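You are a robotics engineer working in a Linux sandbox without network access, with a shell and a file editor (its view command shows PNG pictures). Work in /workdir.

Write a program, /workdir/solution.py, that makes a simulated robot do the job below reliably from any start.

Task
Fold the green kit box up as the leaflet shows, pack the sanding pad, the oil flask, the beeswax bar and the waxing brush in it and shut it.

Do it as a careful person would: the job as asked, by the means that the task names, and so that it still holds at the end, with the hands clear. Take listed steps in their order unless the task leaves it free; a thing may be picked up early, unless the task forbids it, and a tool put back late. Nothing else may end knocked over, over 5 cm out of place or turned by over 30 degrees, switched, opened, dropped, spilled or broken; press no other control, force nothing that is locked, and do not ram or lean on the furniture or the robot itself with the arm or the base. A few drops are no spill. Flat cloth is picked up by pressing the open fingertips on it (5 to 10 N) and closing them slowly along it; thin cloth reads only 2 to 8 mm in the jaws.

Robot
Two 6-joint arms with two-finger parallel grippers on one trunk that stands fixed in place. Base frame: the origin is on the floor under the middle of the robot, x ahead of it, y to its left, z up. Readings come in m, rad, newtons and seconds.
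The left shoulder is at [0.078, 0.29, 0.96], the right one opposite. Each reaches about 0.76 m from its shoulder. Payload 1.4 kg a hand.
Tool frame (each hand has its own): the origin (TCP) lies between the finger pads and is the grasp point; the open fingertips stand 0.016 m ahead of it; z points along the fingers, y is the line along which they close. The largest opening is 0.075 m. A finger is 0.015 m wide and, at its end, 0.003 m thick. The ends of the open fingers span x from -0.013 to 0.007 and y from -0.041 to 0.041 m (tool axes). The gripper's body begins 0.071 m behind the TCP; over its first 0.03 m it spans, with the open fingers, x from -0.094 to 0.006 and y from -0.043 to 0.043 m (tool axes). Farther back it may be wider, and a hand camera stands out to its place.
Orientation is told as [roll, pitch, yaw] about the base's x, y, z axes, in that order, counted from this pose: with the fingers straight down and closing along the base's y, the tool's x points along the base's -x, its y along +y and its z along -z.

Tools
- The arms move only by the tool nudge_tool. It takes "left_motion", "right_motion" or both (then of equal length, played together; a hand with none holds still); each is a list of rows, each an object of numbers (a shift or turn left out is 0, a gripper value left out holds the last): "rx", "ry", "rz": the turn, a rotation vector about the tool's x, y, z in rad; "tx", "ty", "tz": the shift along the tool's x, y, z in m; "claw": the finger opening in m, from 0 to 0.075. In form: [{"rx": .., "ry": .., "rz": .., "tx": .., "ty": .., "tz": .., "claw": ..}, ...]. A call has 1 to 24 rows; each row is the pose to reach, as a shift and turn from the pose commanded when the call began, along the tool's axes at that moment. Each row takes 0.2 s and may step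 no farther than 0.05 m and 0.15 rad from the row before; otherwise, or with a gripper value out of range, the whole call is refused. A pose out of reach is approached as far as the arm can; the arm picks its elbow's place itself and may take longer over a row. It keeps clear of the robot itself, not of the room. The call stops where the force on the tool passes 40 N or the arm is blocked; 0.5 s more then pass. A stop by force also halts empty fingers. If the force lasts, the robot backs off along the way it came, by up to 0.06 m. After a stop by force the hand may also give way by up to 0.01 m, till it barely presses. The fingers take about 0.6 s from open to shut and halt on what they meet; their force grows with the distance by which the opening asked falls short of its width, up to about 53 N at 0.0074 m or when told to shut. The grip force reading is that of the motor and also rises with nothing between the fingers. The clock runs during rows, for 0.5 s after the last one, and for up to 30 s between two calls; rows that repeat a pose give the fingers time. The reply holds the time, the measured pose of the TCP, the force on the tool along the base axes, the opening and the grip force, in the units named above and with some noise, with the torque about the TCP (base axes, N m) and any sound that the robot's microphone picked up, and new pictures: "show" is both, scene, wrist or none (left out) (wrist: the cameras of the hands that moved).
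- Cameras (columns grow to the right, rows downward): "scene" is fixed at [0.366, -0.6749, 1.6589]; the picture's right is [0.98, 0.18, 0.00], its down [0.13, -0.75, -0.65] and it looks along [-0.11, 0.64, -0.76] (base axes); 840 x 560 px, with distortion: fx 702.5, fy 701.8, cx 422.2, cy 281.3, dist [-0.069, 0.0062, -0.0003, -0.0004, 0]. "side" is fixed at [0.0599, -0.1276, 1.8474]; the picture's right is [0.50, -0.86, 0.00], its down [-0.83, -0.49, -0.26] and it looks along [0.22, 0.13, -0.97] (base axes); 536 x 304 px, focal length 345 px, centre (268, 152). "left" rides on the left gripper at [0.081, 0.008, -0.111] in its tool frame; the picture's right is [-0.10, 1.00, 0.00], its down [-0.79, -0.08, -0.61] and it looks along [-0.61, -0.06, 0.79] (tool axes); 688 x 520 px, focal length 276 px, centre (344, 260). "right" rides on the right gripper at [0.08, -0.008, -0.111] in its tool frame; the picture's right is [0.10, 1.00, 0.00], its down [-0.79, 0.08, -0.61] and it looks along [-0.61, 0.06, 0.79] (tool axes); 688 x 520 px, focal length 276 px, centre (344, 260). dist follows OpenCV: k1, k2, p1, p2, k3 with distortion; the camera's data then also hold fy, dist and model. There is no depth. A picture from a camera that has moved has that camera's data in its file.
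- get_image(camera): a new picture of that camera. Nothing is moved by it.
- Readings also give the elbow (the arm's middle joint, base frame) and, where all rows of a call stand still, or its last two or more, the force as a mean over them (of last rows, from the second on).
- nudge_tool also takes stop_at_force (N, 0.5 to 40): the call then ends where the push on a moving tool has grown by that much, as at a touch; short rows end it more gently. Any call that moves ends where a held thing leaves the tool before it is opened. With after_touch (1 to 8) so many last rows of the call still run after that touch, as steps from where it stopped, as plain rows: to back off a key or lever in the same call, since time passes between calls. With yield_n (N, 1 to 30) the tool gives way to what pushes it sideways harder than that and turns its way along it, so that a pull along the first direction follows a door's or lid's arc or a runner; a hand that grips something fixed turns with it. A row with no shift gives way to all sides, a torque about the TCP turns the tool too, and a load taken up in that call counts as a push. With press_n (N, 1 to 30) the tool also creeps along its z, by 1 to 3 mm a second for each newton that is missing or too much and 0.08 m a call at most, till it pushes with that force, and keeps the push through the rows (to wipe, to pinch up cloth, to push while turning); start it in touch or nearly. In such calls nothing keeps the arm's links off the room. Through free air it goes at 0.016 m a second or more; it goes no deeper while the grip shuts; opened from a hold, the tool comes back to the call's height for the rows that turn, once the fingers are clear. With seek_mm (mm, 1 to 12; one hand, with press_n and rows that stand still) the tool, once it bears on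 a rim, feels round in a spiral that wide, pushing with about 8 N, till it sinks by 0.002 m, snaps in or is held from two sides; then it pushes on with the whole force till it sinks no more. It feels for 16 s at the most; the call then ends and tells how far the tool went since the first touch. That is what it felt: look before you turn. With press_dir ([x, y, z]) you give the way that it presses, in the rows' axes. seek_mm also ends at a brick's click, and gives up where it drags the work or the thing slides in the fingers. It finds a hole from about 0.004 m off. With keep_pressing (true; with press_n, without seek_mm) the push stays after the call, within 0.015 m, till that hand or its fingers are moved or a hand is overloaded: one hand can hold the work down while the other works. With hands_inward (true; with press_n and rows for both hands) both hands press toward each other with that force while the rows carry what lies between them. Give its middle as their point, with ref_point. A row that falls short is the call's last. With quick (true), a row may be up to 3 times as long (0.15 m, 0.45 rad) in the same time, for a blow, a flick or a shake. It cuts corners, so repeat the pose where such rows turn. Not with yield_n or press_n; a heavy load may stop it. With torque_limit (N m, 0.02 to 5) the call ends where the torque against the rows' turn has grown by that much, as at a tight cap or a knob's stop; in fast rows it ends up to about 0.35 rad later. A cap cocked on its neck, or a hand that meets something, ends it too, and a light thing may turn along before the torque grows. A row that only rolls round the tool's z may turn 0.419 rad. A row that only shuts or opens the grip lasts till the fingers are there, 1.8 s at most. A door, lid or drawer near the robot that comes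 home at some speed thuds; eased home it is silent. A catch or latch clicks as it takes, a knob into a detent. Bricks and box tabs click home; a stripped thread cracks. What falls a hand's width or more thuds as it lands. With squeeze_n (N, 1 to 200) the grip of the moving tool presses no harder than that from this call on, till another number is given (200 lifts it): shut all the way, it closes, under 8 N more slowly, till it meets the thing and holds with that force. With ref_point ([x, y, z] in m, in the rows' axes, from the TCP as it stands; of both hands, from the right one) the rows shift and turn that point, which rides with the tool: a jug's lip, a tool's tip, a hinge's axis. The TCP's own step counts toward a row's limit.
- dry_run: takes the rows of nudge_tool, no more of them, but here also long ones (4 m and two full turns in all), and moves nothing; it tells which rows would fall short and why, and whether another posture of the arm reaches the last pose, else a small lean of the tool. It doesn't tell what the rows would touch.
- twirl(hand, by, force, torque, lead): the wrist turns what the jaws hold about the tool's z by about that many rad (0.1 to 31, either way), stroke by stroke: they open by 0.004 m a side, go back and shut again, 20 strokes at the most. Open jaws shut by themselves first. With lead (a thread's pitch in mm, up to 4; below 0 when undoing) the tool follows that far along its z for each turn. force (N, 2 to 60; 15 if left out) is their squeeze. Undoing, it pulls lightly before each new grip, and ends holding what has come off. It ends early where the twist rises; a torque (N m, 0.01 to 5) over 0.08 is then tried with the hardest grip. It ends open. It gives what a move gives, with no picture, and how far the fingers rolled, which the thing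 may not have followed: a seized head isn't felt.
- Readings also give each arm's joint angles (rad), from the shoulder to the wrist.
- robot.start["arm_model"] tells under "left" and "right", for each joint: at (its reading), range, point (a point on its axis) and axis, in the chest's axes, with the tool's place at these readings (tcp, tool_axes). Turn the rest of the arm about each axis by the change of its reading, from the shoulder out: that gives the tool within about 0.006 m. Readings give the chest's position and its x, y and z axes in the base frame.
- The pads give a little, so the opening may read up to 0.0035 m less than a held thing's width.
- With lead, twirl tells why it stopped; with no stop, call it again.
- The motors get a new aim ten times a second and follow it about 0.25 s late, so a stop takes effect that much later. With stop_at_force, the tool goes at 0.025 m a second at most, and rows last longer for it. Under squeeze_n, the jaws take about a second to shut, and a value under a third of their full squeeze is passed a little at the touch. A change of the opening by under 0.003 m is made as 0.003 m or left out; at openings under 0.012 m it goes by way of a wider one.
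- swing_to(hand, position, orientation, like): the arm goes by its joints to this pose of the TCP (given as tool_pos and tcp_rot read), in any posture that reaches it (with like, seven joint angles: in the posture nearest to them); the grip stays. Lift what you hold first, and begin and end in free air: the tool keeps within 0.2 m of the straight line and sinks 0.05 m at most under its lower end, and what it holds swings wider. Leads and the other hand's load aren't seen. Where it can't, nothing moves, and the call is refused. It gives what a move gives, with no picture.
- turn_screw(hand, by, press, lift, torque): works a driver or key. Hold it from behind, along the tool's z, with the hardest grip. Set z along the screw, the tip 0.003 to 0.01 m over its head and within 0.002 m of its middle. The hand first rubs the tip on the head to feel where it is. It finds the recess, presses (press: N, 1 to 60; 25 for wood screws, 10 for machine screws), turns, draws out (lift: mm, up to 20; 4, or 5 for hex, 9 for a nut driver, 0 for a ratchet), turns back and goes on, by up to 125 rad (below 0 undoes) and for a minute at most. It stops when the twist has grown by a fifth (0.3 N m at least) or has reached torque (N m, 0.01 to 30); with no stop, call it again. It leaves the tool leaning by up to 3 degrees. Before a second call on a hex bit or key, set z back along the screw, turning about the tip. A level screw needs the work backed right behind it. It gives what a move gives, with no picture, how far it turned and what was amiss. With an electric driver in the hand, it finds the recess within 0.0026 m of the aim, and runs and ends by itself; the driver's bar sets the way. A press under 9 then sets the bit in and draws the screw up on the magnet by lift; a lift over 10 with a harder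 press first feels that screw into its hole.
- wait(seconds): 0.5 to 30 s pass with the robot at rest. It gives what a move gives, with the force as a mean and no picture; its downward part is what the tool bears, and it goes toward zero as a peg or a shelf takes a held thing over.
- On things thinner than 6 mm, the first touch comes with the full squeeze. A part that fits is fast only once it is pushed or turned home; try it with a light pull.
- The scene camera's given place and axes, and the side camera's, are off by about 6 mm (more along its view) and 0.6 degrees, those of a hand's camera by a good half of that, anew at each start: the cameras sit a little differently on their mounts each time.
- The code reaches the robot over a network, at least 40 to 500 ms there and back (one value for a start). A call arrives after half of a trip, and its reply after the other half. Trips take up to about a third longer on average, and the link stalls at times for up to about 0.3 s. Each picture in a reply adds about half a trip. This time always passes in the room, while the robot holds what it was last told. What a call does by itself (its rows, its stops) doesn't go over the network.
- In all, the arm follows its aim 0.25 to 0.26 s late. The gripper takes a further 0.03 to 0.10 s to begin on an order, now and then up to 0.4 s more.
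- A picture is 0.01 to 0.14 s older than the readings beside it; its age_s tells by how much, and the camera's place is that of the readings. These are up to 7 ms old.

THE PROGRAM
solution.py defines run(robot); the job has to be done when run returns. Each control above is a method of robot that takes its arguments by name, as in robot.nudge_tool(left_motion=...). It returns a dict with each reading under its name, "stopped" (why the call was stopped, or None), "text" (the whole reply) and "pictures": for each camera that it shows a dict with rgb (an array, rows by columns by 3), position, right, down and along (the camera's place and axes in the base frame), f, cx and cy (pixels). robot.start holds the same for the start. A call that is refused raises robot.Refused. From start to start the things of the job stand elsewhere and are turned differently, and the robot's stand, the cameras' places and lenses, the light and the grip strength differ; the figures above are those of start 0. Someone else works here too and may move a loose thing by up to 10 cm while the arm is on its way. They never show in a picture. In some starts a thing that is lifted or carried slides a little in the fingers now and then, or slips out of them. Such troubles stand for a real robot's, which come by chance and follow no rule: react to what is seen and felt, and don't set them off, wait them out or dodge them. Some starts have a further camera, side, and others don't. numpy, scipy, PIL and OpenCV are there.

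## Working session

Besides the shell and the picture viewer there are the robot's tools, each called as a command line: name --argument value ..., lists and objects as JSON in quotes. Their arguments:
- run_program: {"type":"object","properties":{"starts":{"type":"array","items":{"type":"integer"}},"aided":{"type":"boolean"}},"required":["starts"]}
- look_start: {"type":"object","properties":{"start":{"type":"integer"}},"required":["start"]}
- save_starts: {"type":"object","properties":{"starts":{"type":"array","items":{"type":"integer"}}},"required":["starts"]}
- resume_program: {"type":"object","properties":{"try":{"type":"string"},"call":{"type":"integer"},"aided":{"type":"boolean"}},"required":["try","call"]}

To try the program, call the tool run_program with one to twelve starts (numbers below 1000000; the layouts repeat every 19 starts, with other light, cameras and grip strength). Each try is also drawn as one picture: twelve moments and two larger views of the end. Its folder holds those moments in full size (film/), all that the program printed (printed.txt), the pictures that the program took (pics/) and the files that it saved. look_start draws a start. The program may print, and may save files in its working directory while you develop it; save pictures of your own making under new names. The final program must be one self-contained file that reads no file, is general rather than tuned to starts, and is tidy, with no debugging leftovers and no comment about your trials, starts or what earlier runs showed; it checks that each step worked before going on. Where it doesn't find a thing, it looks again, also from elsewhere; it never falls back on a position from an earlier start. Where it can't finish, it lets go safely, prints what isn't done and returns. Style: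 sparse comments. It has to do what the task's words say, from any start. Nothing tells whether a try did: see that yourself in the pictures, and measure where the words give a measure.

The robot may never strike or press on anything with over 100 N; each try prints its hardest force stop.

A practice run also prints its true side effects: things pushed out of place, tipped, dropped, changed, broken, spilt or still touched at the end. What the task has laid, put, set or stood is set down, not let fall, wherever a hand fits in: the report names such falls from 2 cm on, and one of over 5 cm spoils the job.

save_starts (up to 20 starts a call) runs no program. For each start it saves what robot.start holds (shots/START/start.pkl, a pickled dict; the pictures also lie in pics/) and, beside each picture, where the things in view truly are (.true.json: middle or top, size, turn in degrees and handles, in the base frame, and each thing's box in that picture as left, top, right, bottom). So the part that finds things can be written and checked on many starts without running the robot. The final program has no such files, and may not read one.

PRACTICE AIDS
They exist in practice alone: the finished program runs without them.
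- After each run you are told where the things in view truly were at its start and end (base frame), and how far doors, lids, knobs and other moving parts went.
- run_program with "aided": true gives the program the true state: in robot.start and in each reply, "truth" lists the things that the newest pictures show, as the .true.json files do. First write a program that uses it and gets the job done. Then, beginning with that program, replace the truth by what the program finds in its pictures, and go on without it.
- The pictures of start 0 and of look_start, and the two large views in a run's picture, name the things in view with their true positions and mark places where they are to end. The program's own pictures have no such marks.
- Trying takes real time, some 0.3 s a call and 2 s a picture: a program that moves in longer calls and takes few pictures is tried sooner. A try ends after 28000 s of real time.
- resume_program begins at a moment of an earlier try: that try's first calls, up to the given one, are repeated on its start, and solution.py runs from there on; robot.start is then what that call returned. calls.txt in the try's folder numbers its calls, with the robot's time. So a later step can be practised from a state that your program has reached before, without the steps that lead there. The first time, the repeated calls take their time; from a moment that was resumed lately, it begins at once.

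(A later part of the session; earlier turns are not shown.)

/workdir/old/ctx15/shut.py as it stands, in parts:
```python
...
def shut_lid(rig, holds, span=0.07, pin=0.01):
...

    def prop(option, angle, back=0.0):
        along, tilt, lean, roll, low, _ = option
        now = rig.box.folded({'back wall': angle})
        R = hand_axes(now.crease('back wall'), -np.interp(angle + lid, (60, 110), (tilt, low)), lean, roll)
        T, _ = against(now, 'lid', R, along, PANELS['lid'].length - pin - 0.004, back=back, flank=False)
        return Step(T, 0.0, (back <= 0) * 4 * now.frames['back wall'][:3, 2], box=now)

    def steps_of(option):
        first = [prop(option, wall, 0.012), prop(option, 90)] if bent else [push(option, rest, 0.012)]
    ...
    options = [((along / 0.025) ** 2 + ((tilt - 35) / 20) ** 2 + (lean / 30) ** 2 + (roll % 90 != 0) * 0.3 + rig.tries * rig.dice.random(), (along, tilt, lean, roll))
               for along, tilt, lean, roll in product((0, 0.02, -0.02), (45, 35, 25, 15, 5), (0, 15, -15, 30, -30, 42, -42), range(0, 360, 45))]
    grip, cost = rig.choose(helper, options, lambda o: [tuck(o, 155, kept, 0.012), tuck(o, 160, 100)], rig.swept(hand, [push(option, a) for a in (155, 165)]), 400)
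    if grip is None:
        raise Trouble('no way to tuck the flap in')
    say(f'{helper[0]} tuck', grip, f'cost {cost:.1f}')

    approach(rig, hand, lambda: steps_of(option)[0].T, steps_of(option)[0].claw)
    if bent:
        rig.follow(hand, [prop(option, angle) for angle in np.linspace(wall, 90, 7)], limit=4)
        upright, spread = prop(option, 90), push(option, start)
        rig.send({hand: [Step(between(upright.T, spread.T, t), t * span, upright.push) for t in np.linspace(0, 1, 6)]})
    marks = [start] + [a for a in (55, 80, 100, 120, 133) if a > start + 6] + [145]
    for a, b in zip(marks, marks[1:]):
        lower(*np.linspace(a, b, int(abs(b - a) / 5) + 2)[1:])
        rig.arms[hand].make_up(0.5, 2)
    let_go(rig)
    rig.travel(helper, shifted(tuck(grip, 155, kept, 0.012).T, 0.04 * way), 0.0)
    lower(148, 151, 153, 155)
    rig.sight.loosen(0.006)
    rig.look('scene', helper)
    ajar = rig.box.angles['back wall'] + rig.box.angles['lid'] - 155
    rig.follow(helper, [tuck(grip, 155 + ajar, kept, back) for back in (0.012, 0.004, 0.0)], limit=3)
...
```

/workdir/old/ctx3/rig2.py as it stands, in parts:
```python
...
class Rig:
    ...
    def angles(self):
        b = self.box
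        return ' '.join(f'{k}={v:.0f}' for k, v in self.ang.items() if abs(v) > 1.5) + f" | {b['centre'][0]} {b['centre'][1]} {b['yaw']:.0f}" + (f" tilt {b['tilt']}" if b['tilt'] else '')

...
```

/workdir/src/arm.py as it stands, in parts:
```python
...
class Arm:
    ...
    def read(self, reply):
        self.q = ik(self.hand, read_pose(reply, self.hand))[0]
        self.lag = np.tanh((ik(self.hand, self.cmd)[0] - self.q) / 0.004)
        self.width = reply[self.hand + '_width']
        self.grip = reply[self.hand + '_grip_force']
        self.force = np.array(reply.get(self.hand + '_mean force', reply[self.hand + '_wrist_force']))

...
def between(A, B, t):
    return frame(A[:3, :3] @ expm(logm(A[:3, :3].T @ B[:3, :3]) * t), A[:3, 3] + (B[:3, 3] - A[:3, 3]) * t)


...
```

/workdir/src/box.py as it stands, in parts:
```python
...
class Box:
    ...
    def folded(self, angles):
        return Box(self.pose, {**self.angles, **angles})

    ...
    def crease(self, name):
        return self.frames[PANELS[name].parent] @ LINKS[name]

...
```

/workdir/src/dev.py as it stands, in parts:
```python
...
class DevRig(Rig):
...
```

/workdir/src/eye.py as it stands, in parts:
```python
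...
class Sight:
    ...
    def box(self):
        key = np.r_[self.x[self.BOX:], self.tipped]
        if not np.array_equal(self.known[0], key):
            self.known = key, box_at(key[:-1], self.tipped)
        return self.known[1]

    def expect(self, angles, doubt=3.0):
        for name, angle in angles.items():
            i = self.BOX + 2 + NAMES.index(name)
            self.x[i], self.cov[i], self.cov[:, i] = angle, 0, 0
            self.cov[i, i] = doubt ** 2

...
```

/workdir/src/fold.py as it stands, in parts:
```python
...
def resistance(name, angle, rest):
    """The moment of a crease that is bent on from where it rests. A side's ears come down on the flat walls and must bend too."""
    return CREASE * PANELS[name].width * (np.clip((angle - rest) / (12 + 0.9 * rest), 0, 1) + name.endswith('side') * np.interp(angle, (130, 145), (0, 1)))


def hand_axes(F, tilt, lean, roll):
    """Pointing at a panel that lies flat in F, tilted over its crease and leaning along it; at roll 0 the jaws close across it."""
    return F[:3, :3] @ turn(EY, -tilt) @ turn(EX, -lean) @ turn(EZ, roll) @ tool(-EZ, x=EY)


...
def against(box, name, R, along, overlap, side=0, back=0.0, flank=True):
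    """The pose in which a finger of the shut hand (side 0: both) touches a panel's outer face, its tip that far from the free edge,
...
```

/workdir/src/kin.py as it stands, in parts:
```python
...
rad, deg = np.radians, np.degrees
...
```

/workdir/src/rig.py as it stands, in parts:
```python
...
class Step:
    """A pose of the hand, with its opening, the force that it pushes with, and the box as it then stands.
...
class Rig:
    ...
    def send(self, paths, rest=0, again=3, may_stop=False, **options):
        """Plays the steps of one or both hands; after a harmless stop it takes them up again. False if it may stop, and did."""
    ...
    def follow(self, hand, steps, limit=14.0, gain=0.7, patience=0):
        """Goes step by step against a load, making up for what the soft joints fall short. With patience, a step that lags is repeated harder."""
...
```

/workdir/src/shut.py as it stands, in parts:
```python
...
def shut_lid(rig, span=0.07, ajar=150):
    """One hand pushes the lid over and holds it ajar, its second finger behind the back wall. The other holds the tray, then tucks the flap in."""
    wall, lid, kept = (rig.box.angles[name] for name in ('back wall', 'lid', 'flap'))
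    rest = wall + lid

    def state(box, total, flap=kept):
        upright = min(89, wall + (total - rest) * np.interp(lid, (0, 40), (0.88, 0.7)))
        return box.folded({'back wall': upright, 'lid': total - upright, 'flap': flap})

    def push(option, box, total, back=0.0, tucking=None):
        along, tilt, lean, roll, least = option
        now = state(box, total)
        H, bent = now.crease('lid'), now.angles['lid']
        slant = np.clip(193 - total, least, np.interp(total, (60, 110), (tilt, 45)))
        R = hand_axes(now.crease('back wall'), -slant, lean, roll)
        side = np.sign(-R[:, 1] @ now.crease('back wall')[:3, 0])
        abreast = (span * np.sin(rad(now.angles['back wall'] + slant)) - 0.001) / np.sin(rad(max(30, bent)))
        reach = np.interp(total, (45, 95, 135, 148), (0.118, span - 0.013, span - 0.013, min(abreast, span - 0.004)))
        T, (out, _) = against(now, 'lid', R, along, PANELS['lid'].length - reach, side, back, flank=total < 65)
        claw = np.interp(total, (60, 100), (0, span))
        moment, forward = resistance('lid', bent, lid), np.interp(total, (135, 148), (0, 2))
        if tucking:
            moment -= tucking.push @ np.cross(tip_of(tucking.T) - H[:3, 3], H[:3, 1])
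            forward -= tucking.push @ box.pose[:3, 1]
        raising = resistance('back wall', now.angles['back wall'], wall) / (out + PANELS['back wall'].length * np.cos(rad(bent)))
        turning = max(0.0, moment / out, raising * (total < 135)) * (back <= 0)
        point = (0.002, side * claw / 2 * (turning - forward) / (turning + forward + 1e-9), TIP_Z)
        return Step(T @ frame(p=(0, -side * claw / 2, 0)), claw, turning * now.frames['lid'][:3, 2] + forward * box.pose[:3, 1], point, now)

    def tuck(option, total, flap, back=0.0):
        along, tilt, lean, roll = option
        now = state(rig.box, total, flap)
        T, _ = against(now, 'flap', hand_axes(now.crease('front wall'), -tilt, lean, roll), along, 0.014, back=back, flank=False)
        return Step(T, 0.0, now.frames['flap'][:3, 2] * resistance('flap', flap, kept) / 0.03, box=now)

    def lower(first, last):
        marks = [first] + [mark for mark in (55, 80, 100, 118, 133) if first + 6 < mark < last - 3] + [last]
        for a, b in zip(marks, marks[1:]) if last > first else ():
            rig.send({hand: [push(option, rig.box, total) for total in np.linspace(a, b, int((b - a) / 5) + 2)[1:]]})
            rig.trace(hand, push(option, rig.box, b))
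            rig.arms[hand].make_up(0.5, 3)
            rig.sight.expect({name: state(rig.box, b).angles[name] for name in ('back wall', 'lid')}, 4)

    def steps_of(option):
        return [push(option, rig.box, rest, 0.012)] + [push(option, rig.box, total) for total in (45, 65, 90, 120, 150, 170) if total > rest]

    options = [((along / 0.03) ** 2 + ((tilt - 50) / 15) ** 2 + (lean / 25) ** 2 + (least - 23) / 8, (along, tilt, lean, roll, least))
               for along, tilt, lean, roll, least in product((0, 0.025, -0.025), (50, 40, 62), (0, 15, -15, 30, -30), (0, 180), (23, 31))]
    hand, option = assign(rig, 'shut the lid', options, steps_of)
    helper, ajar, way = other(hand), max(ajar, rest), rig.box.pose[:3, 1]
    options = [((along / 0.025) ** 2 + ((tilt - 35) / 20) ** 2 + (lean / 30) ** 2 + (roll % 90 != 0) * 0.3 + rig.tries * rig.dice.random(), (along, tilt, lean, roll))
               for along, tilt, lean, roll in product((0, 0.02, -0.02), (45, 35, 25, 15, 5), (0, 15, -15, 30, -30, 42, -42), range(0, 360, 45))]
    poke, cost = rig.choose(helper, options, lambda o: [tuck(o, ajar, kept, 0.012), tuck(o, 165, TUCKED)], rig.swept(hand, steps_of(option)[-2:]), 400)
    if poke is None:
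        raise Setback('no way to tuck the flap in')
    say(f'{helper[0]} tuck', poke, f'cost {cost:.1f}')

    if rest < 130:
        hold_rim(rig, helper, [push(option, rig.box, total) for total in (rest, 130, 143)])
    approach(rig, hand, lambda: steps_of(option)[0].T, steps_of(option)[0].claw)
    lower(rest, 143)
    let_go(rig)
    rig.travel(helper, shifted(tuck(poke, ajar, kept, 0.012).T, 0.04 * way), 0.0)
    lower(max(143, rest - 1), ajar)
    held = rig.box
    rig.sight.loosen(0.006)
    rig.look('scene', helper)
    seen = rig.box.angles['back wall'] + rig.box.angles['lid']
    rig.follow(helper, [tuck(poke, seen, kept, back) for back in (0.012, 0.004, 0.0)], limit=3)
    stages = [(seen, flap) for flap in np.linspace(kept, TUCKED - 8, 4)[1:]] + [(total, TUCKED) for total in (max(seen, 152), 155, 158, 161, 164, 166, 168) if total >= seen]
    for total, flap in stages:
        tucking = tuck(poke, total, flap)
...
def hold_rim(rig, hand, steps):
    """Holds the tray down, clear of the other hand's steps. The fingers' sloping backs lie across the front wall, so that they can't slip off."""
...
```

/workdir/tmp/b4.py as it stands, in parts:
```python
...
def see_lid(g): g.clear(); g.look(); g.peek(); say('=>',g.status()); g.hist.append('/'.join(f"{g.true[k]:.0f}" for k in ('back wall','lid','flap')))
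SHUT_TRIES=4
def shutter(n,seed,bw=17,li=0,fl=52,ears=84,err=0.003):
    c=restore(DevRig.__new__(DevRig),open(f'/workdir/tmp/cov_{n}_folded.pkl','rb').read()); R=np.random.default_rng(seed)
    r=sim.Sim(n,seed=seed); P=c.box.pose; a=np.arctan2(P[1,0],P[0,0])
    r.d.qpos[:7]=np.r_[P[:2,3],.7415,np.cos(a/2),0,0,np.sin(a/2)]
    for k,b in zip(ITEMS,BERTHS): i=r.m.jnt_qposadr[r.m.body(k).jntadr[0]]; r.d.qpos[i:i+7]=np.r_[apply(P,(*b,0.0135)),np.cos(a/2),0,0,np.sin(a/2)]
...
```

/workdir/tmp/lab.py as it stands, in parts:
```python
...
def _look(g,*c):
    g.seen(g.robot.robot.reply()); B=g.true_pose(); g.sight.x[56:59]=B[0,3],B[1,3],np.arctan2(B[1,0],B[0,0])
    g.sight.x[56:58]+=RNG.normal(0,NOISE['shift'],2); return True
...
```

```bash
cd /workdir && python3 - <<'E'
import sys; sys.path.insert(0,'tmp'); from ed import *
sub('shut','''    rest = wall + lid

    def state(box, total, flap=kept):
        upright = min(89, wall + (total - rest) * np.interp(lid, (0, 40), (0.88, 0.7)))
''','''    # A lid that is bent already is not pushed till the back wall stands, or its wings would sweep the ears along.
    rest, bent = wall + lid, lid > 22 and wall < 80
    start = 90 + lid if bent else rest

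    def state(box, total, flap=kept):
        upright = min(89, wall + (total - rest) * (1 if bent else 0.88))
''')
sub('shut','''        H, bent = now.crease('lid'), now.angles['lid']
''','''        H, angle = now.crease('lid'), now.angles['lid']
''')
sub('shut','np.sin(rad(max(30, bent)))','np.sin(rad(max(30, angle)))')
sub('shut',"resistance('lid', bent, lid)","resistance('lid', angle, lid)")
sub('shut',"np.cos(rad(bent)))","np.cos(rad(angle)))")
sub('shut','''    def tuck(option, total''','''    def prop(option, angle, back=0.0):
        along, _, lean, roll, _ = option
        now = rig.box.folded({'back wall': angle})
        R = hand_axes(now.crease('back wall'), -np.interp(angle, (60, 90), (25, 40)), lean, roll)
        T, _ = against(now, 'back wall', R, along, 0.016, back=back)
        return Step(T, 0.0, box=now, normal=now.frames['back wall'][:3, 2], load=(back <= 0) * resistance('back wall', angle + 1, wall) / 0.045)

    def tuck(option, total''')
sub('shut','''        return [push(option, rig.box, rest, 0.012)] + [push(option, rig.box, total) for total in (45, 65, 90, 120, 150, 170) if total > rest]
''','''        first = [prop(option, wall, 0.012), prop(option, 90)] if bent else [push(option, rig.box, rest, 0.012)]
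        return first + [push(option, rig.box, total) for total in (45, 65, 90, 120, 150, 170) if total > start]
''')
sub('shut','max(ajar, rest), rig.box','max(ajar, start), rig.box')
sub('shut','''    if rest < 130:
        hold_rim(rig, helper, [push(option, rig.box, total) for total in (rest, 130, 143)])
''','''    if rest < 135:
        hold_rim(rig, helper, [steps_of(option)[0]] + [push(option, rig.box, total) for total in (min(start, 130), 143)])
''')
sub('shut','''    lower(rest, 143)
''','''    if bent:
        free = rig.arms[hand].bias
        rig.follow(hand, [prop(option, angle) for angle in np.linspace(wall, 90, 7)], limit=9, patience=1)
        rig.arms[hand].bias, upright, spread = free, prop(option, 90), push(option, rig.box, start)
        rig.send({hand: [Step(between(upright.T, spread.T, t), t * spread.claw, upright.load * upright.normal) for t in np.linspace(0, 1, 6)]})
    lower(start, 143)
''')
sub('shut','lower(max(143, rest - 1), ajar)','lower(max(143, start - 1), ajar)')
s=open('tmp/b4.py').read()
if '_look2' not in s:
    s=s.replace("SHUT_TRIES=4\n","""SHUT_TRIES=4
def _look2(g,*c):
    _look(g,*c); g.sight.expect({k:g.true[k]+RNG.normal(0,.8) for k in ('back wall','lid','flap')},2); return True
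DevRig.look=_look2
""")
    open('tmp/b4.py','w').write(s)
E
export OMP_NUM_THREADS=1 OPENBLAS_NUM_THREADS=1
(python3 tmp/b4.py 9:bw=50,li=52,fl=45 14:bw=45,li=45,fl=34 6:bw=16,li=34 8:err=.006 2:err=.006 1:err=.006 12:bw=52,li=52,fl=30,err=.005 3:bw=38,li=49 5 7:err=.005 > tmp/o1.txt 2>&1 &) ; sleep 1
```

```text
(no output)
```

resume_program --try "046_start41" --call 799 --aided true

```text
start 41: the program ran to its end; ended at 1730 s after 362 calls; force stops 0; side effects: none; picture: runs/047_start41/film.png
truly, at the start (base frame, m): green kit box middle [0.442, 0.1, 0.741], turned 171.0 degrees; sanding pad middle [0.408, -0.318, 0.749], turned -165.0 degrees; green kit box inside top [0.442, 0.098, 0.743], turned 171.0 degrees; oil flask middle [0.565, -0.262, 0.749], turned -95.0 degrees; beeswax bar middle [0.713, -0.293, 0.749], turned -4.0 degrees; waxing brush middle [0.376, -0.245, 0.749], turned -156.0 degrees; green kit box right back ear middle [0.309, 0.021, 0.741], turned to 0.0 degrees (shut 90.0, open 0.0); green kit box right side middle [0.325, 0.119, 0.741], turned to -0.0 degrees (shut 90.0, open 0.0); green kit box right lid wing middle [0.304, -0.079, 0.741], turned to 0.0 degrees (shut 90.0, open 0.0); green kit box back wall middle [0.426, 0.001, 0.741], turned to -0.0 degrees (shut 90.0, open 0.0); green kit box lid flap middle [0.395, -0.183, 0.741], turned to 0.0 degrees (shut 90.0, open 0.0); green kit box right front ear middle [0.342, 0.218, 0.741], turned to -0.0 degrees (shut 90.0, open 0.0); green kit box lid middle [0.41, -0.094, 0.741], turned to 0.0 degrees (shut 90.0, open 0.0); green kit box front wall middle [0.459, 0.199, 0.741], turned to -0.0 degrees (shut 90.0, open 0.0); green kit box wall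 top middle [0.463, 0.229, 0.741], turned to -0.0 degrees (shut 90.0, open 0.0); green kit box left back ear middle [0.542, -0.018, 0.741], turned to 0.0 degrees (shut 90.0, open 0.0)
truly, at the end (base frame, m): green kit box inside top [0.437, 0.2, 0.743], turned 176.0 degrees; green kit box right lid wing middle [0.349, 0.203, 0.771], turned to 88.1 degrees (shut 90.0, open 0.0); green kit box right side middle [0.346, 0.208, 0.768], turned to 89.8 degrees (shut 90.0, open 0.0); green kit box lid middle [0.437, 0.195, 0.791], turned to 94.9 degrees (shut 90.0, open 0.0); green kit box back wall middle [0.432, 0.127, 0.768], turned to 87.8 degrees (shut 90.0, open 0.0); green kit box wall top middle [0.442, 0.273, 0.795], turned to 79.0 degrees (shut 90.0, open 0.0); green kit box lid flap middle [0.442, 0.264, 0.766], turned to 84.8 degrees (shut 90.0, open 0.0); green kit box inner wall middle [0.442, 0.269, 0.77], turned to 100.1 degrees (shut 90.0, open 0.0); green kit box front wall middle [0.442, 0.276, 0.768], turned to 89.6 degrees (shut 90.0, open 0.0); green kit box left side middle [0.529, 0.195, 0.768], turned to 89.8 degrees (shut 90.0, open 0.0); duster middle [0.477, 0.471, 0.759], its own corners [[0.452, 0.508, 0.741], [0.437, 0.419, 0.741], [0.508, 0.457, 0.741], [0.573, 0.507, 0.748]], 21% lying open; leaflet middle [0.789, 0.018, 0.873], turned -90.0 degrees
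truly, parts that move: green kit box right back ear turns from 90 (shut) to 0 (open) degrees: 0 at the start, -29.1 to 162.4 on the way, 89.7 at the end; green kit box right side turns from 90 (shut) to 0 (open) degrees: -0 at the start, -0 to 147.5 on the way, 89.8 at the end; green kit box right lid wing turns from 90 (shut) to 0 (open) degrees: 0 at the start, 0 to 161.9 on the way, 88.1 at the end; green kit box back wall turns from 90 (shut) to 0 (open) degrees: -0 at the start, -0.7 to 90.5 on the way, 87.8 at the end; green kit box lid flap turns from 90 (shut) to 0 (open) degrees: 0 at the start, -10.5 to 139.1 on the way, 84.8 at the end; green kit box right front ear turns from 90 (shut) to 0 (open) degrees: -0 at the start, -29.1 to 160.1 on the way, 89.6 at the end; green kit box lid turns from 90 (shut) to 0 (open) degrees: 0 at the start, -0.7 to 95 on the way, 94.9 at the end; green kit box front wall turns from 90 (shut) to 0 (open) degrees: -0 at the start, -0.1 to 90.6 on the way, 89.6 at the end
```

```bash
cd /workdir; cat tmp/o1.txt | cut -c1-200; sed -E 's/(fw|wt|iw|[lr]s|[lr]fe)=\S+ //g' runs/047_start41/log.txt | cut -c1-190 | head -90
```

```text
sh n9 s9 [0.378, 0.139]->[0.358, 0.241] 50/52: 61/51/48 56/39/51 60/41/47 60/41/46 could not shut the lid maxflap 101 setb [] cost [(shut 0), (tuck 0), (hold 1)]
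sh n14 s114 [0.385, 0.132]->[0.373, 0.293] 45/45: 54/44/37 49/36/38 53/40/37 53/41/40 could not shut the lid maxflap 83 setb [] cost [(shut 0), (tuck 0), (hold 1)]
sh n6 s206 [0.415, 0.202]->[0.415, 0.202] 16/34: 19/34/52 19/34/52 19/34/52 19/34/52 could not shut the lid maxflap 112 setb [] cost []
sh n8 s308 [0.365, 0.233]->[0.364, 0.162] 17/0: 86/84/91 87/95/82 maxflap 117 setb [] cost [(shut 0), (tuck 0), (hold 1)]
sh n2 s402 [0.365, 0.173]->[0.365, 0.172] 17/0: 86/81/92 87/95/82 maxflap 112 setb [] cost [(shut 0), (tuck 0), (hold 1)]
sh n1 s501 [0.39, 0.132]->[0.39, 0.138] 17/0: 87/94/84 maxflap 125 setb [] cost [(shut 0), (tuck 0), (hold 1)]
sh n12 s612 [0.403, 0.146]->[0.378, 0.174] 52/52: 63/57/35 62/45/29 50/36/31 63/45/30 could not shut the lid maxflap 76 setb [the right hand did not go] cost [(shut 0), (tuck 0), (hold 1)]
sh n3 s703 [0.428, 0.143]->[0.392, 0.305] 38/49: 45/48/62 43/46/64 47/58/63 42/40/68 could not shut the lid maxflap 127 setb [the right hand did not go] cost [(shut 0), (tuck 0), (hold 1)]
sh n5 s805 [0.415, 0.14]->[0.415, 0.143] 17/0: 86/84/90 87/96/82 maxflap 112 setb [] cost [(shut 0), (tuck 0), (hold 1)]
sh n7 s907 [0.378, 0.212]->[0.377, 0.153] 17/0: 86/83/91 87/95/82 maxflap 112 setb [] cost [(shut 0), (tuck 0), (hold 1)]
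GOAL [415.  132.8] 0.0 bw=15 fl=55 lw=86 lbe=80 rw=86 rbe=83 | 0.449 0.139 -180
l shift the box ('front wall', 0, 0, -1) cost 0.0 reach 0.0 {}
  801 look left 0.99 [-0.2 -1.1 -0. ] pose [-15.1  -5.1] 0.2 
   802 l  err [ 1.1 -1.1  0.5] load [-0.3  0.1  0.2] w 32/-1 g 0 bw=15 fl=55 lw=86 lbe=80 rw=86 rbe=83 | 0.449 0.139 -180
   803 l  err [-3.8  1.  -0.7] load [ 0.1 -0.1  0.6] w 32/32 g 0 bw=15 fl=55 lw=86 lbe=80 rw=86 rbe=83 | 0.449 0.139 -180
   804 l  err [-0.1 -0.5 -1.8] load [-0.1 -0.1  1.2] w 32/32 g 0 bw=15 fl=55 lw=86 lbe=80 rw=86 rbe=83 | 0.449 0.139 -180
   807 l  err [-0.7  0.9 -0.8] load [-0.  -0.   1.3] w 9/0 g 52 bw=15 fl=55 lw=86 lbe=80 rw=86 rbe=83 | 0.431 0.140 -179 tilt 1
   807 l  err [-0.7  0.9 -0.8] load [-0.  -0.   1.3] w 9/0 g 52 bw=15 fl=55 lw=86 lbe=80 rw=86 rbe=83 | 0.431 0.140 -179 tilt 1
  810 look scene left 0.98 [ 0.3 -1.3  0.1] pose [-15.9  -6.4] -0.3 
=> 812 bw=15 fl=55 lw=86 lbe=80 rw=86 rbe=83 | 0.431 0.140 -179 || m 10 v0 pose [-15.6  -6.6] -0.3  
l fold the left back ear (0.047, 'left', 14, 0, 0, 0, 1) cost 0.5 reach 0.0 {}
  814 look left 0.93 [-0.2 -0.3 -0. ] pose [-15.5  -6.6] -0.4 
   815 l  err [-0.1 -1.4 -0.1] load [ 0.2  0.1 -0.1] w 26/-1 g 0 bw=15 fl=55 lw=86 lbe=80 rw=86 rbe=83 | 0.431 0.140 -179
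   816 l  err [-3.  -1.4 -1.1] load [0.2 0.  0.1] w 26/26 g 0 bw=15 fl=55 lw=86 lbe=80 rw=86 rbe=83 | 0.431 0.140 -179
   817 l  err [2.2 2.6 0.8] load [-0.3 -0.1  0.3] w 26/26 g 0 bw=15 fl=55 lw=86 lbe=80 rw=86 rbe=83 | 0.431 0.140 -179
   819 l lbe:88 err [ 0.   2.1 -4.2] load [-0.1 -0.   1.2] w 5/5 g 0 bw=15 fl=55 lw=86 lbe=88 rw=86 rbe=83 | 0.431 0.140 -179
   820 l lbe:95 err [-0.5 -0.3  0.2] load [-0.4  0.1  1. ] w 5/5 g 0 bw=15 fl=55 lw=86 lbe=93 rw=86 rbe=83 | 0.431 0.140 -179
   821 l lbe:99 err [-0.4 -0.4  0.3] load [ 0.2 -0.1  0.3] w 5/5 g 0 bw=15 fl=55 lw=86 lbe=96 rw=86 rbe=83 | 0.431 0.140 -179
   822 l lbe:102 err [-0.4 -0.1  0.2] load [ 0.4 -0.1  0.2] w 5/5 g 0 bw=15 fl=55 lw=86 lbe=100 rw=86 rbe=83 | 0.431 0.140 -179
=> 828 bw=15 fl=55 lw=86 lbe=82 rw=86 rbe=83 | 0.431 0.140 -179 || m 14 v1 pose [-15.1  -6.6] -0.3  
=> 832 bw=15 fl=55 lw=86 lbe=82 rw=86 rbe=83 | 0.431 0.140 -179 || m 9 v1 pose [-15.1  -6.4] -0.3  
r shut the lid (0, 50, -15, 180, 23) cost 0.4 reach 0.0 {'arm': -49}
l tuck (0, 35, 0, 90) cost 0.0
l hold ('wall top', (0.018, 0), np.float64(75.65971310246493), 40, 0) cost 1.2
  835 look left 0.97 [ 1.3 -0.8  0.5] pose [-16.7  -6.7] -0.4 
   836 l  err [1.  1.4 0.3] load [-0.2  0.3  0.8] w 0/-1 g 41 bw=15 fl=55 lw=86 lbe=82 rw=86 rbe=83 | 0.431 0.140 -179
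  839 look right 0.75 [-0.9  0.  -0. ] pose [-16.2  -6.9] -0.3 
   840 r  err [ 0.1  0.7 -0.9] load [-0.3 -0.9  0.7] w 0/-1 g 30 bw=15 fl=55 lw=86 lbe=82 rw=86 rbe=83 | 0.430 0.140 -179
   841 r bw:50 li:5 err [0.8 2.3 5.9] load [0.3 0.4 0.6] w 0/0 g 30 bw=53 li=4 fl=55 lw=86 lbe=82 rw=86 rbe=83 | 0.430 0.140 -179
   842 r bw:72 li:8 err [-1.   1.7  4.5] load [ 0.4  1.1 -0.9] w 35/35 g 0 bw=74 li=7 fl=55 lw=86 lbe=82 rw=86 rbe=83 | 0.430 0.140 -179
   843 r bw:89 li:11 err [-2.5  2.2 -2. ] load [-0.1  0.8 -0.5] w 70/70 g 0 bw=90 li=10 fl=55 lw=86 lbe=90 rw=86 rbe=90 | 0.430 0.140 -179
   844 r li:29 err [-2.1 -5.7 -8.3] load [ 0.3  2.4 -1.3] w 70/70 g 0 bw=90 li=23 fl=55 lw=86 lbe=90 rw=86 rbe=90 | 0.430 0.140 -179
   845 r li:44 err [-2.  -4.7 -8.6] load [ 0.2  1.9 -1.4] w 70/70 g 0 bw=90 li=42 fl=55 lw=86 lbe=90 rw=86 rbe=90 | 0.430 0.140 -179
   846 r li:54 err [-1.8 -5.3 -8.1] load [ 0.3  3.1 -1. ] w 70/70 g 0 bw=90 li=54 fl=55 lw=86 lbe=90 rw=86 rbe=90 | 0.430 0.140 -179
   850 r li:61 err [-2.3  8.7  5.1] load [ 0.3  0.9 -1. ] w 70/70 g 0 bw=90 li=43 fl=55 lw=87 lbe=90 rw=87 rbe=90 | 0.430 0.163 179
  852 look scene left 0.54 [-0.1 -1.2  0.2] pose [-15.2 -29.9] 1.7 li:61/43 lbe:83/90 rbe:83/90
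   853 l  err [ 1.  -0.2 -2.4] load [-0.1  0.8  1. ] w 0/0 g 40 bw=90 li=43 fl=55 lw=87 lbe=90 rw=87 rbe=90 | 0.430 0.163 179
   854 l  err [-1.  -0.7 -2.2] load [-0.8  1.4  1.7] w 0/0 g 40 bw=90 li=43 fl=55 lw=87 lbe=90 rw=86 rbe=90 | 0.430 0.164 179
   855 l  err [-1.3 -0.7  0.5] load [-0.4  1.3  1.5] w 0/0 g 40 bw=90 li=43 fl=55 lw=87 lbe=90 rw=86 rbe=90 | 0.430 0.164 179
   856 l fl:74 err [-3.  -3.  -3.1] load [-0.8  1.3  1.4] w 0/0 g 40 bw=89 li=37 fl=55 lw=87 lbe=90 rw=86 rbe=90 | 0.431 0.173 179
   856 r  err [ 0.2 12.6  9. ] load [0.4 0.7 0.3] w 70/70 g 0 bw=89 li=37 fl=55 lw=87 lbe=90 rw=86 rbe=90 | 0.431 0.173 179
   857 l fl:95 err [-2.6 -8.7  2.8] load [-0.4  1.2  1.4] w 0/0 g 39 bw=84 li=36 fl=55 lw=87 lbe=89 rw=86 rbe=89 | 0.430 0.185 179
   857 r  err [-1.5 17.8 11.3] load [-0.   0.5 -0.4] w 70/70 g 0 bw=84 li=36 fl=55 lw=87 lbe=89 rw=86 rbe=89 | 0.430 0.185 179
   858 l fl:117 err [-0.4 -9.4  8.4] load [0.1 0.3 0.7] w 0/0 g 40 bw=86 li=38 fl=54 lw=87 lbe=89 rw=86 rbe=89 | 0.430 0.186 178
   858 r  err [-8.4 18.6  6.4] load [-0.5  0.9 -1.9] w 70/70 g 0 bw=86 li=38 fl=54 lw=87 lbe=89 rw=86 rbe=89 | 0.430 0.186 178
   859 l fl:125 err [ 1.8 -4.3  7.7] load [-0.1  0.3  0.7] w 0/0 g 40 bw=88 li=37 fl=47 lw=87 lbe=90 rw=86 rbe=90 | 0.430 0.186 178
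   859 r  err [-9.4 20.1  4.2] load [-0.3  1.5 -4.2] w 71/70 g 0 bw=88 li=37 fl=47 lw=87 lbe=90 rw=86 rbe=90 | 0.430 0.186 178
   860 l li:66 fl:125 err [ 1.9 -1.   5.2] load [ 0.  -0.8 -0.2] w 0/0 g 40 bw=90 li=38 fl=53 lw=87 lbe=90 rw=86 rbe=90 | 0.430 0.186 178
   860 r li:66 err [-9.5 19.6  5.4] load [-0.2  1.7 -4.3] w 71/70 g 0 bw=90 li=38 fl=53 lw=87 lbe=90 rw=86 rbe=90 | 0.430 0.186 178
   861 l li:69 fl:125 err [2.7 3.1 2. ] load [-0.3 -2.  -1.5] w 0/0 g 40 bw=90 li=39 fl=59 lw=87 lbe=90 rw=86 rbe=90 | 0.430 0.186 178
   861 r li:69 err [-9.2 19.7  6.2] load [-0.2  1.5 -4.9] w 71/70 g 0 bw=90 li=39 fl=59 lw=87 lbe=90 rw=86 rbe=90 | 0.430 0.186 178
   862 l li:69 fl:125 err [ 1.7  2.9 -0.3] load [-0.6 -2.4 -1.4] w 0/0 g 40 bw=90 li=39 fl=62 lw=87 lbe=90 rw=86 rbe=90 | 0.430 0.186 178
   862 r li:69 err [-9.4 19.8  6.2] load [-0.2  1.4 -5.2] w 71/70 g 0 bw=90 li=39 fl=62 lw=87 lbe=90 rw=86 rbe=90 | 0.430 0.186 178
   863 l li:69 fl:125 err [ 0.6  0.2 -0.7] load [-0.9 -1.8 -0.7] w 0/0 g 39 bw=90 li=38 fl=66 lw=87 lbe=90 rw=86 rbe=90 | 0.429 0.186 179
   863 r li:69 err [-9.3 19.   7.3] load [ 0.6  2.7 -5.5] w 70/70 g 0 bw=90 li=38 fl=66 lw=87 lbe=90 rw=86 rbe=90 | 0.429 0.186 179
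   864 l li:72 fl:125 err [ 1.  -0.3  1.1] load [-1.  -1.4  0.1] w 0/0 g 39 bw=90 li=38 fl=70 lw=87 lbe=90 rw=86 rbe=90 | 0.429 0.186 179
   864 r li:72 err [-9.2 17.5  9.3] load [ 1.7  4.3 -7.9] w 71/70 g 1 bw=90 li=38 fl=70 lw=87 lbe=90 rw=86 rbe=90 | 0.429 0.186 179
   865 l li:75 fl:125 err [1.3 2.  1.2] load [-0.7 -2.5 -0.7] w 0/0 g 40 bw=90 li=41 fl=72 lw=87 lbe=90 rw=86 rbe=90 | 0.429 0.186 179
   865 r li:75 err [-9.  16.6 10.2] load [ 2.2  4.2 -8.7] w 70/70 g 0 bw=90 li=41 fl=72 lw=87 lbe=90 rw=86 rbe=90 | 0.429 0.186 179
   866 l li:77 fl:125 err [1.3 3.  0.2] load [-0.5 -3.  -1.1] w 0/0 g 40 bw=90 li=42 fl=76 lw=87 lbe=90 rw=86 rbe=90 | 0.429 0.186 179
   866 r li:77 err [-8.9 16.2 11.1] load [  2.9   4.8 -10.7] w 70/70 g 0 bw=90 li=42 fl=76 lw=87 lbe=90 rw=86 rbe=90 | 0.429 0.186 179
   867 l li:79 fl:125 err [ 1.   5.  -0.4] load [-0.1 -4.1 -1.9] w 0/0 g 40 bw=90 li=44 fl=77 lw=87 lbe=90 rw=86 rbe=90 | 0.430 0.186 179
   867 r li:79 err [-9.  16.1 12.2] load [  3.4   4.9 -11.3] w 70/70 g 0 bw=90 li=44 fl=77 lw=87 lbe=90 rw=86 rbe=90 | 0.430 0.186 179
   868 r li:81 err [ 4.8 -6.5  1.7] load [ 1.6  1.6 -5.8] w 70/70 g 1 bw=90 li=41 fl=56 lw=87 lbe=90 rw=86 rbe=90 | 0.430 0.186 179
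  SWING left None
  SWING right None
=> 884 bw=47 li=24 fl=56 lw=86 lbe=86 rw=86 rbe=86 | 0.429 0.197 178 || m 0 v0 pose [-15.7  -6.4] -1.1 bw:43/47 li:30/24 
r shut the lid (0, 50, -15, 180, 23) cost 1.1 reach 0.0 {}
l tuck (0, 35, 15, 270) cost 0.3
l hold ('wall top', (0.018, 0), np.float64(86.88276140987375), 40, 0) cost 1.1
  887 look left 0.96 [ 1.2 -1.   0.5] pose [-16.3  -7. ] -0.1 li:29/24
   888 l  err [-1.8 -1.  -2.4] load [-0.3  1.   1.1] w 0/-1 g 37 bw=47 li=24 fl=56 lw=86 lbe=86 rw=86 rbe=86 | 0.429 0.197 178
  891 look right 0.00 [-0.1  0.1  0.2] pose [-16.3  -7. ] -0.1 li:29/24
  893 look scene side 0.94 pose [-14.   -6.7] -0.1 
   894 r  err [-2.3 -0.3 -1.9] load [-0.1 -0.8  0.4] w 23/-1 g 0 bw=47 li=24 fl=56 lw=86 lbe=86 rw=86 rbe=86 | 0.429 0.197 178
   895 r bw:48 li:32 err [ 1.7 -0.   2.6] load [-0.1 -0.3  0.1] w 36/35 g 0 bw=53 li=26 fl=56 lw=86 lbe=86 rw=86 rbe=86 | 0.429 0.197 178
   896 r bw:63 li:37 err [0.3 1.6 0.4] load [-0.2 -0.4  0.3] w 70/70 g 0 bw=68 li=30 fl=56 lw=86 lbe=88 rw=86 rbe=88 | 0.429 0.197 178
   897 r bw:77 li:41 err [-0.9  0.2 -1.9] load [-0.1 -0.   0.1] w 70/70 g 0 bw=82 li=32 fl=56 lw=86 lbe=89 rw=86 rbe=89 | 0.429 0.197 178
   898 r bw:88 li:45 err [-1.1 -1.1 -3.9] load [ 0.1  0.5 -0.6] w 70/70 g 0 bw=90 li=41 fl=55 lw=86 lbe=90 rw=86 rbe=90 | 0.429 0.197 178
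   899 r li:54 err [-1.4 -3.5 -4.6] load [-0.2  1.3 -0.2] w 70/70 g 0 bw=90 li=52 fl=55 lw=87 lbe=90 rw=87 rbe=90 | 0.429 0.197 178
   904 r li:61 err [-1.7  9.1  6.2] load [-0.2 -0.2 -0.6] w 70/70 g 0 bw=90 li=44 fl=55 lw=87 lbe=90 rw=86 rbe=90 | 0.429 0.217 177
  906 look scene left 0.62 [-1.  -2.4 -0.1] pose [-14.8 -24.4] -0.4 li:63/44 lbe:86/90 rbe:85/90
   907 l bw:89 li:66 err [-1.4 10.8 -0.5] load [ 1.3 -2.4 -1.9] w 0/0 g 37 bw=90 li=44 fl=65 lw=87 lbe=90 rw=86 rbe=90 | 0.429 0.218 177
   908 l bw:89 li:66 err [-0.8  7.4 -5. ] load [-0.1 -2.9  0.8] w 0/0 g 37 bw=90 li=43 fl=84 lw=87 lbe=90 rw=86 rbe=90 | 0.429 0.218 177
   909 l bw:89 li:66 err [-0.8  4.  -4.1] load [-0.7 -3.1  3.3] w 0/0 g 37 bw=90 li=42 fl=92 lw=87 lbe=90 rw=86 rbe=90 | 0.429 0.218 177
   910 l bw:89 li:66 fl:76 err [-0.4 -6.4 -0.5] load [-0.8 -2.4  1.4] w 0/0 g 38 bw=90 li=39 fl=113 lw=87 lbe=90 rw=86 rbe=90 | 0.430 0.220 178
   910 r bw:89 err [-0.3  9.3  9.2] load [ 0.5  1.4 -0.6] w 70/70 g 0 bw=90 li=39 fl=113 lw=87 lbe=90 rw=86 rbe=90 | 0.430 0.220 178
   911 l bw:89 li:66 fl:96 err [ -3.5 -13.6   1.8] load [-0.2 -2.4  0.8] w 0/0 g 37 bw=90 li=39 fl=132 lw=87 lbe=90 rw=86 rbe=90 | 0.428 0.224 180
   911 r bw:89 err [-1.8 11.5  9.9] load [ 0.3  3.  -1.5] w 70/70 g 0 bw=90 li=39 fl=132 lw=87 lbe=90 rw=86 rbe=90 | 0.428 0.224 180
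   912 l bw:89 li:66 fl:117 err [ -6.6 -23.2   5.3] load [ 0.6 -1.3  0.7] w 0/0 g 37 bw=90 li=42 fl=112 lw=87 lbe=90 rw=86 rbe=90 | 0.426 0.225 179
```

```bash
cd /workdir && sed -n 1,26p tmp/b_sh_9.txt | cut -c1-170;  sed -E 's/(fw|wt|iw|[lr]s|[lr]fe)=\S+ //g' runs/047_start41/log.txt | grep -E "^=>|END|SETB|press|shut the" | cut -c1-150; grep -o '[^"]*click[^"]*' runs/047_start41/calls.txt | head -3 | cut -c1-200
```

```text
r shut the lid (0, 50, 0, 180, 23) cost 0.0 reach 0.0 {}
l tuck (0, 35, 0, 0) cost 0.0
l hold ('wall top', (0.018, 0), np.float64(75.00000068961273), 40, 0) cost 1.5
   5 l  err [-0.5 -0.5 -0.9] load [0.  0.3 0.2] w -2/-1 g 45 bw=53 li=52 fl=45 lbe=87 rbe=87 | 0.378 0.139 180
   9 r  err [-3.6 -0.1 -3. ] load [ 0.2 -0.7  1.1] w -2/-1 g 45 bw=53 li=52 fl=45 lbe=87 rbe=87 | 0.378 0.139 180
   10 r  err [1.6 1.3 2.7] load [ 0.2 -0.2  0. ] w -2/0 g 45 bw=53 li=52 fl=45 lbe=87 rbe=87 | 0.378 0.139 180
   11 r bw:59 err [ 2.4 -1.7  1. ] load [-0.   0.5  0.1] w -2/0 g 45 bw=54 li=52 fl=45 lbe=87 rbe=87 | 0.378 0.139 180
   12 r bw:65 err [ 2.3 -0.3  1.7] load [0.  0.5 0.9] w -2/0 g 45 bw=62 li=52 fl=45 lbe=88 rbe=88 | 0.378 0.139 180
   13 r bw:71 err [ 2.3 -0.7  1.7] load [0.  1.  0.5] w -2/0 g 45 bw=67 li=52 fl=45 lbe=88 rbe=88 | 0.378 0.139 180
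   14 r bw:78 err [ 2.3 -3.4  0.4] load [0.1 2.2 0. ] w -2/0 g 45 bw=68 li=52 fl=45 lbe=88 rbe=88 | 0.377 0.139 180
   15 r bw:84 err [ 2.3 -2.1  1.2] load [0.1 2.8 0. ] w -2/0 g 45 bw=77 li=52 fl=45 lbe=89 rbe=89 | 0.377 0.139 180
   16 r bw:90 err [ 2.3 -1.9  1.6] load [0.1 3.3 0.2] w -2/0 g 45 bw=84 li=52 fl=45 lbe=89 rbe=89 | 0.378 0.139 180
   18 r bw:89 li:54 err [  1.1 -15.1   8.9] load [ 1.8 10.8 -6.7] w 70/70 g 0 bw=90 li=40 fl=65 lbe=90 rbe=90 | 0.378 0.147 180 tilt 25
   22 r li:61 err [-1.   7.8 -1.6] load [0.  0.7 0.5] w 70/70 g 0 bw=66 li=52 fl=49 lbe=90 rbe=90 | 0.375 0.202 180 tilt 14
   24 l bw:68 li:52 fl:45 err [0.9 0.2 0.9] load [-0.2 -0.1 -0.1] w -2/0 g 45 bw=56 li=44 fl=48 lbe=90 rbe=90 | 0.374 0.208 180 tilt 14
   25 l bw:68 li:52 fl:45 err [-1.  -0.7 -1.2] load [0.1 0.3 0.4] w -2/0 g 45 bw=56 li=46 fl=48 lbe=90 rbe=90 | 0.374 0.208 180 tilt 14
   26 l bw:68 li:52 fl:45 err [0.1 0.4 0.1] load [ 0. -0. -0.] w -2/0 g 45 bw=56 li=47 fl=48 lbe=90 rbe=90 | 0.374 0.208 180 tilt 14
   27 l bw:68 li:52 fl:63 err [-0.8  3.  -6.6] load [ 0.1 -0.1  0. ] w -2/0 g 45 bw=57 li=49 fl=48 lbe=90 rbe=90 | 0.374 0.208 180 tilt 13
   27 r bw:89 li:61 fl:45 err [-0.3  4.8 -0.2] load [0.1 0.5 0.8] w 70/70 g 0 bw=57 li=49 fl=48 lbe=90 rbe=90 | 0.374 0.208 180 tilt 13
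   28 l bw:68 li:52 fl:81 err [-0.6 -0.7 -4.5] load [-0.1 -0.4 -0.3] w -2/0 g 45 bw=57 li=47 fl=48 lbe=90 rbe=90 | 0.374 0.208 180 tilt 14
   28 r bw:89 li:61 fl:45 err [-0.2  6.3  2.3] load [0.1 1.2 0.8] w 70/70 g 0 bw=57 li=47 fl=48 lbe=90 rbe=90 | 0.374 0.208 180 tilt 14
   29 l bw:68 li:52 fl:99 err [-2.  -7.6 -0.4] load [-0.  -0.3 -0.2] w -2/0 g 45 bw=56 li=42 fl=48 lbe=90 rbe=90 | 0.374 0.213 179 tilt 17
   29 r bw:89 li:61 fl:45 err [-0.4 14.8  9.3] load [0.  0.9 0.9] w 70/70 g 0 bw=56 li=42 fl=48 lbe=90 rbe=90 | 0.374 0.213 179 tilt 17
   30 l bw:89 li:63 fl:107 err [ -1.7 -16.4  12.8] load [ 0. -0. -0.] w -2/0 g 45 bw=67 li=49 fl=48 lbe=90 rbe=90 | 0.373 0.243 179 tilt 4
   30 r bw:89 li:93 fl:45 err [-2.3 23.8  4.4] load [0.1 0.4 1.1] w 70/70 g 0 bw=67 li=49 fl=48 lbe=90 rbe=90 | 0.373 0.243 179 tilt 4
   31 l bw:89 li:66 fl:107 err [-0.1 -5.6  4.9] load [ 0.  -0.1 -0.1] w -2/0 g 45 bw=64 li=51 fl=48 lbe=90 rbe=90 | 0.373 0.243 179
=> 812 bw=15 fl=55 lw=86 lbe=80 rw=86 rbe=83 | 0.431 0.140 -179 || m 10 v0 pose [-15.6  -6.6] -0.3  
=> 828 bw=15 fl=55 lw=86 lbe=82 rw=86 rbe=83 | 0.431 0.140 -179 || m 14 v1 pose [-15.1  -6.6] -0.3  
=> 832 bw=15 fl=55 lw=86 lbe=82 rw=86 rbe=83 | 0.431 0.140 -179 || m 9 v1 pose [-15.1  -6.4] -0.3  
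r shut the lid (0, 50, -15, 180, 23) cost 0.4 reach 0.0 {'arm': -49}
=> 884 bw=47 li=24 fl=56 lw=86 lbe=86 rw=86 rbe=86 | 0.429 0.197 178 || m 0 v0 pose [-15.7  -6.4] -1.1 bw:43/47 li:30/24 
r shut the lid (0, 50, -15, 180, 23) cost 1.1 reach 0.0 {}
=> 935 bw=48 li=34 fl=66 lw=87 lbe=86 rw=86 rbe=86 | 0.426 0.227 179 || m 0 v0 pose [-13.3  -7.9] -0.4 bw:43/48 li:40/34 fl:55/66 BADEST
r shut the lid (0, 50, -15, 180, 31) cost 1.4 reach 0.0 {}
=> 997 bw=51 li=46 fl=60 lw=87 lbe=87 rw=86 rbe=86 | 0.431 0.173 179 || m 0 v0 pose [-14.5  -8.8] -0.7 wt:85/80 iw:95/99 li:50/46 fl:55/60 
r shut the lid (0, 50, -15, 180, 23) cost 0.4 reach 0.0 {}
=> 1045 bw=51 li=48 fl=61 lw=87 lbe=87 rw=86 rbe=86 | 0.431 0.184 179 || m 0 v0 pose [-13.3  -8.3] -0.6 wt:85/79 iw:95/100 fl:55/61 
r shut the lid (0, 50, -30, 180, 23) cost 2.0 reach 0.0 {}
=> 1095 bw=51 li=48 fl=61 lw=87 lbe=87 rw=86 rbe=86 | 0.433 0.195 179 || m 0 v0 pose [-16.   -6.7] 1.3 wt:85/79 iw:95/100 fl:55/61 
r shut the lid (-0.025, 50, -15, 180, 23) cost 1.5 reach 0.0 {}
=> 1142 bw=87 li=82 fl=93 lw=88 lbe=89 rw=88 rbe=89 | 0.434 0.203 176 || m 0 v0 pose [-12.7  -7.3] 0.3 wt:85/79 iw:95/100 
l press the lid ('lid', (0.11, 0), 169, 38, 225) cost 0.4 reach 0.0 {}
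=> 1160 bw=88 li=95 fl=85 lw=88 lbe=89 rw=88 rbe=90 | 0.437 0.202 176 || m 0 v0 pose [-13.2  -6.3] -0.3 wt:85/79 iw:95/100 
END bw=88 li=95 fl=85 lw=88 lbe=89 rw=88 rbe=90 | 0.437 0.202 176
END 1161 1730.5 bw=88 li=95 fl=85 lw=88 lbe=89 rw=88 rbe=90 | 0.437 0.202 176
```

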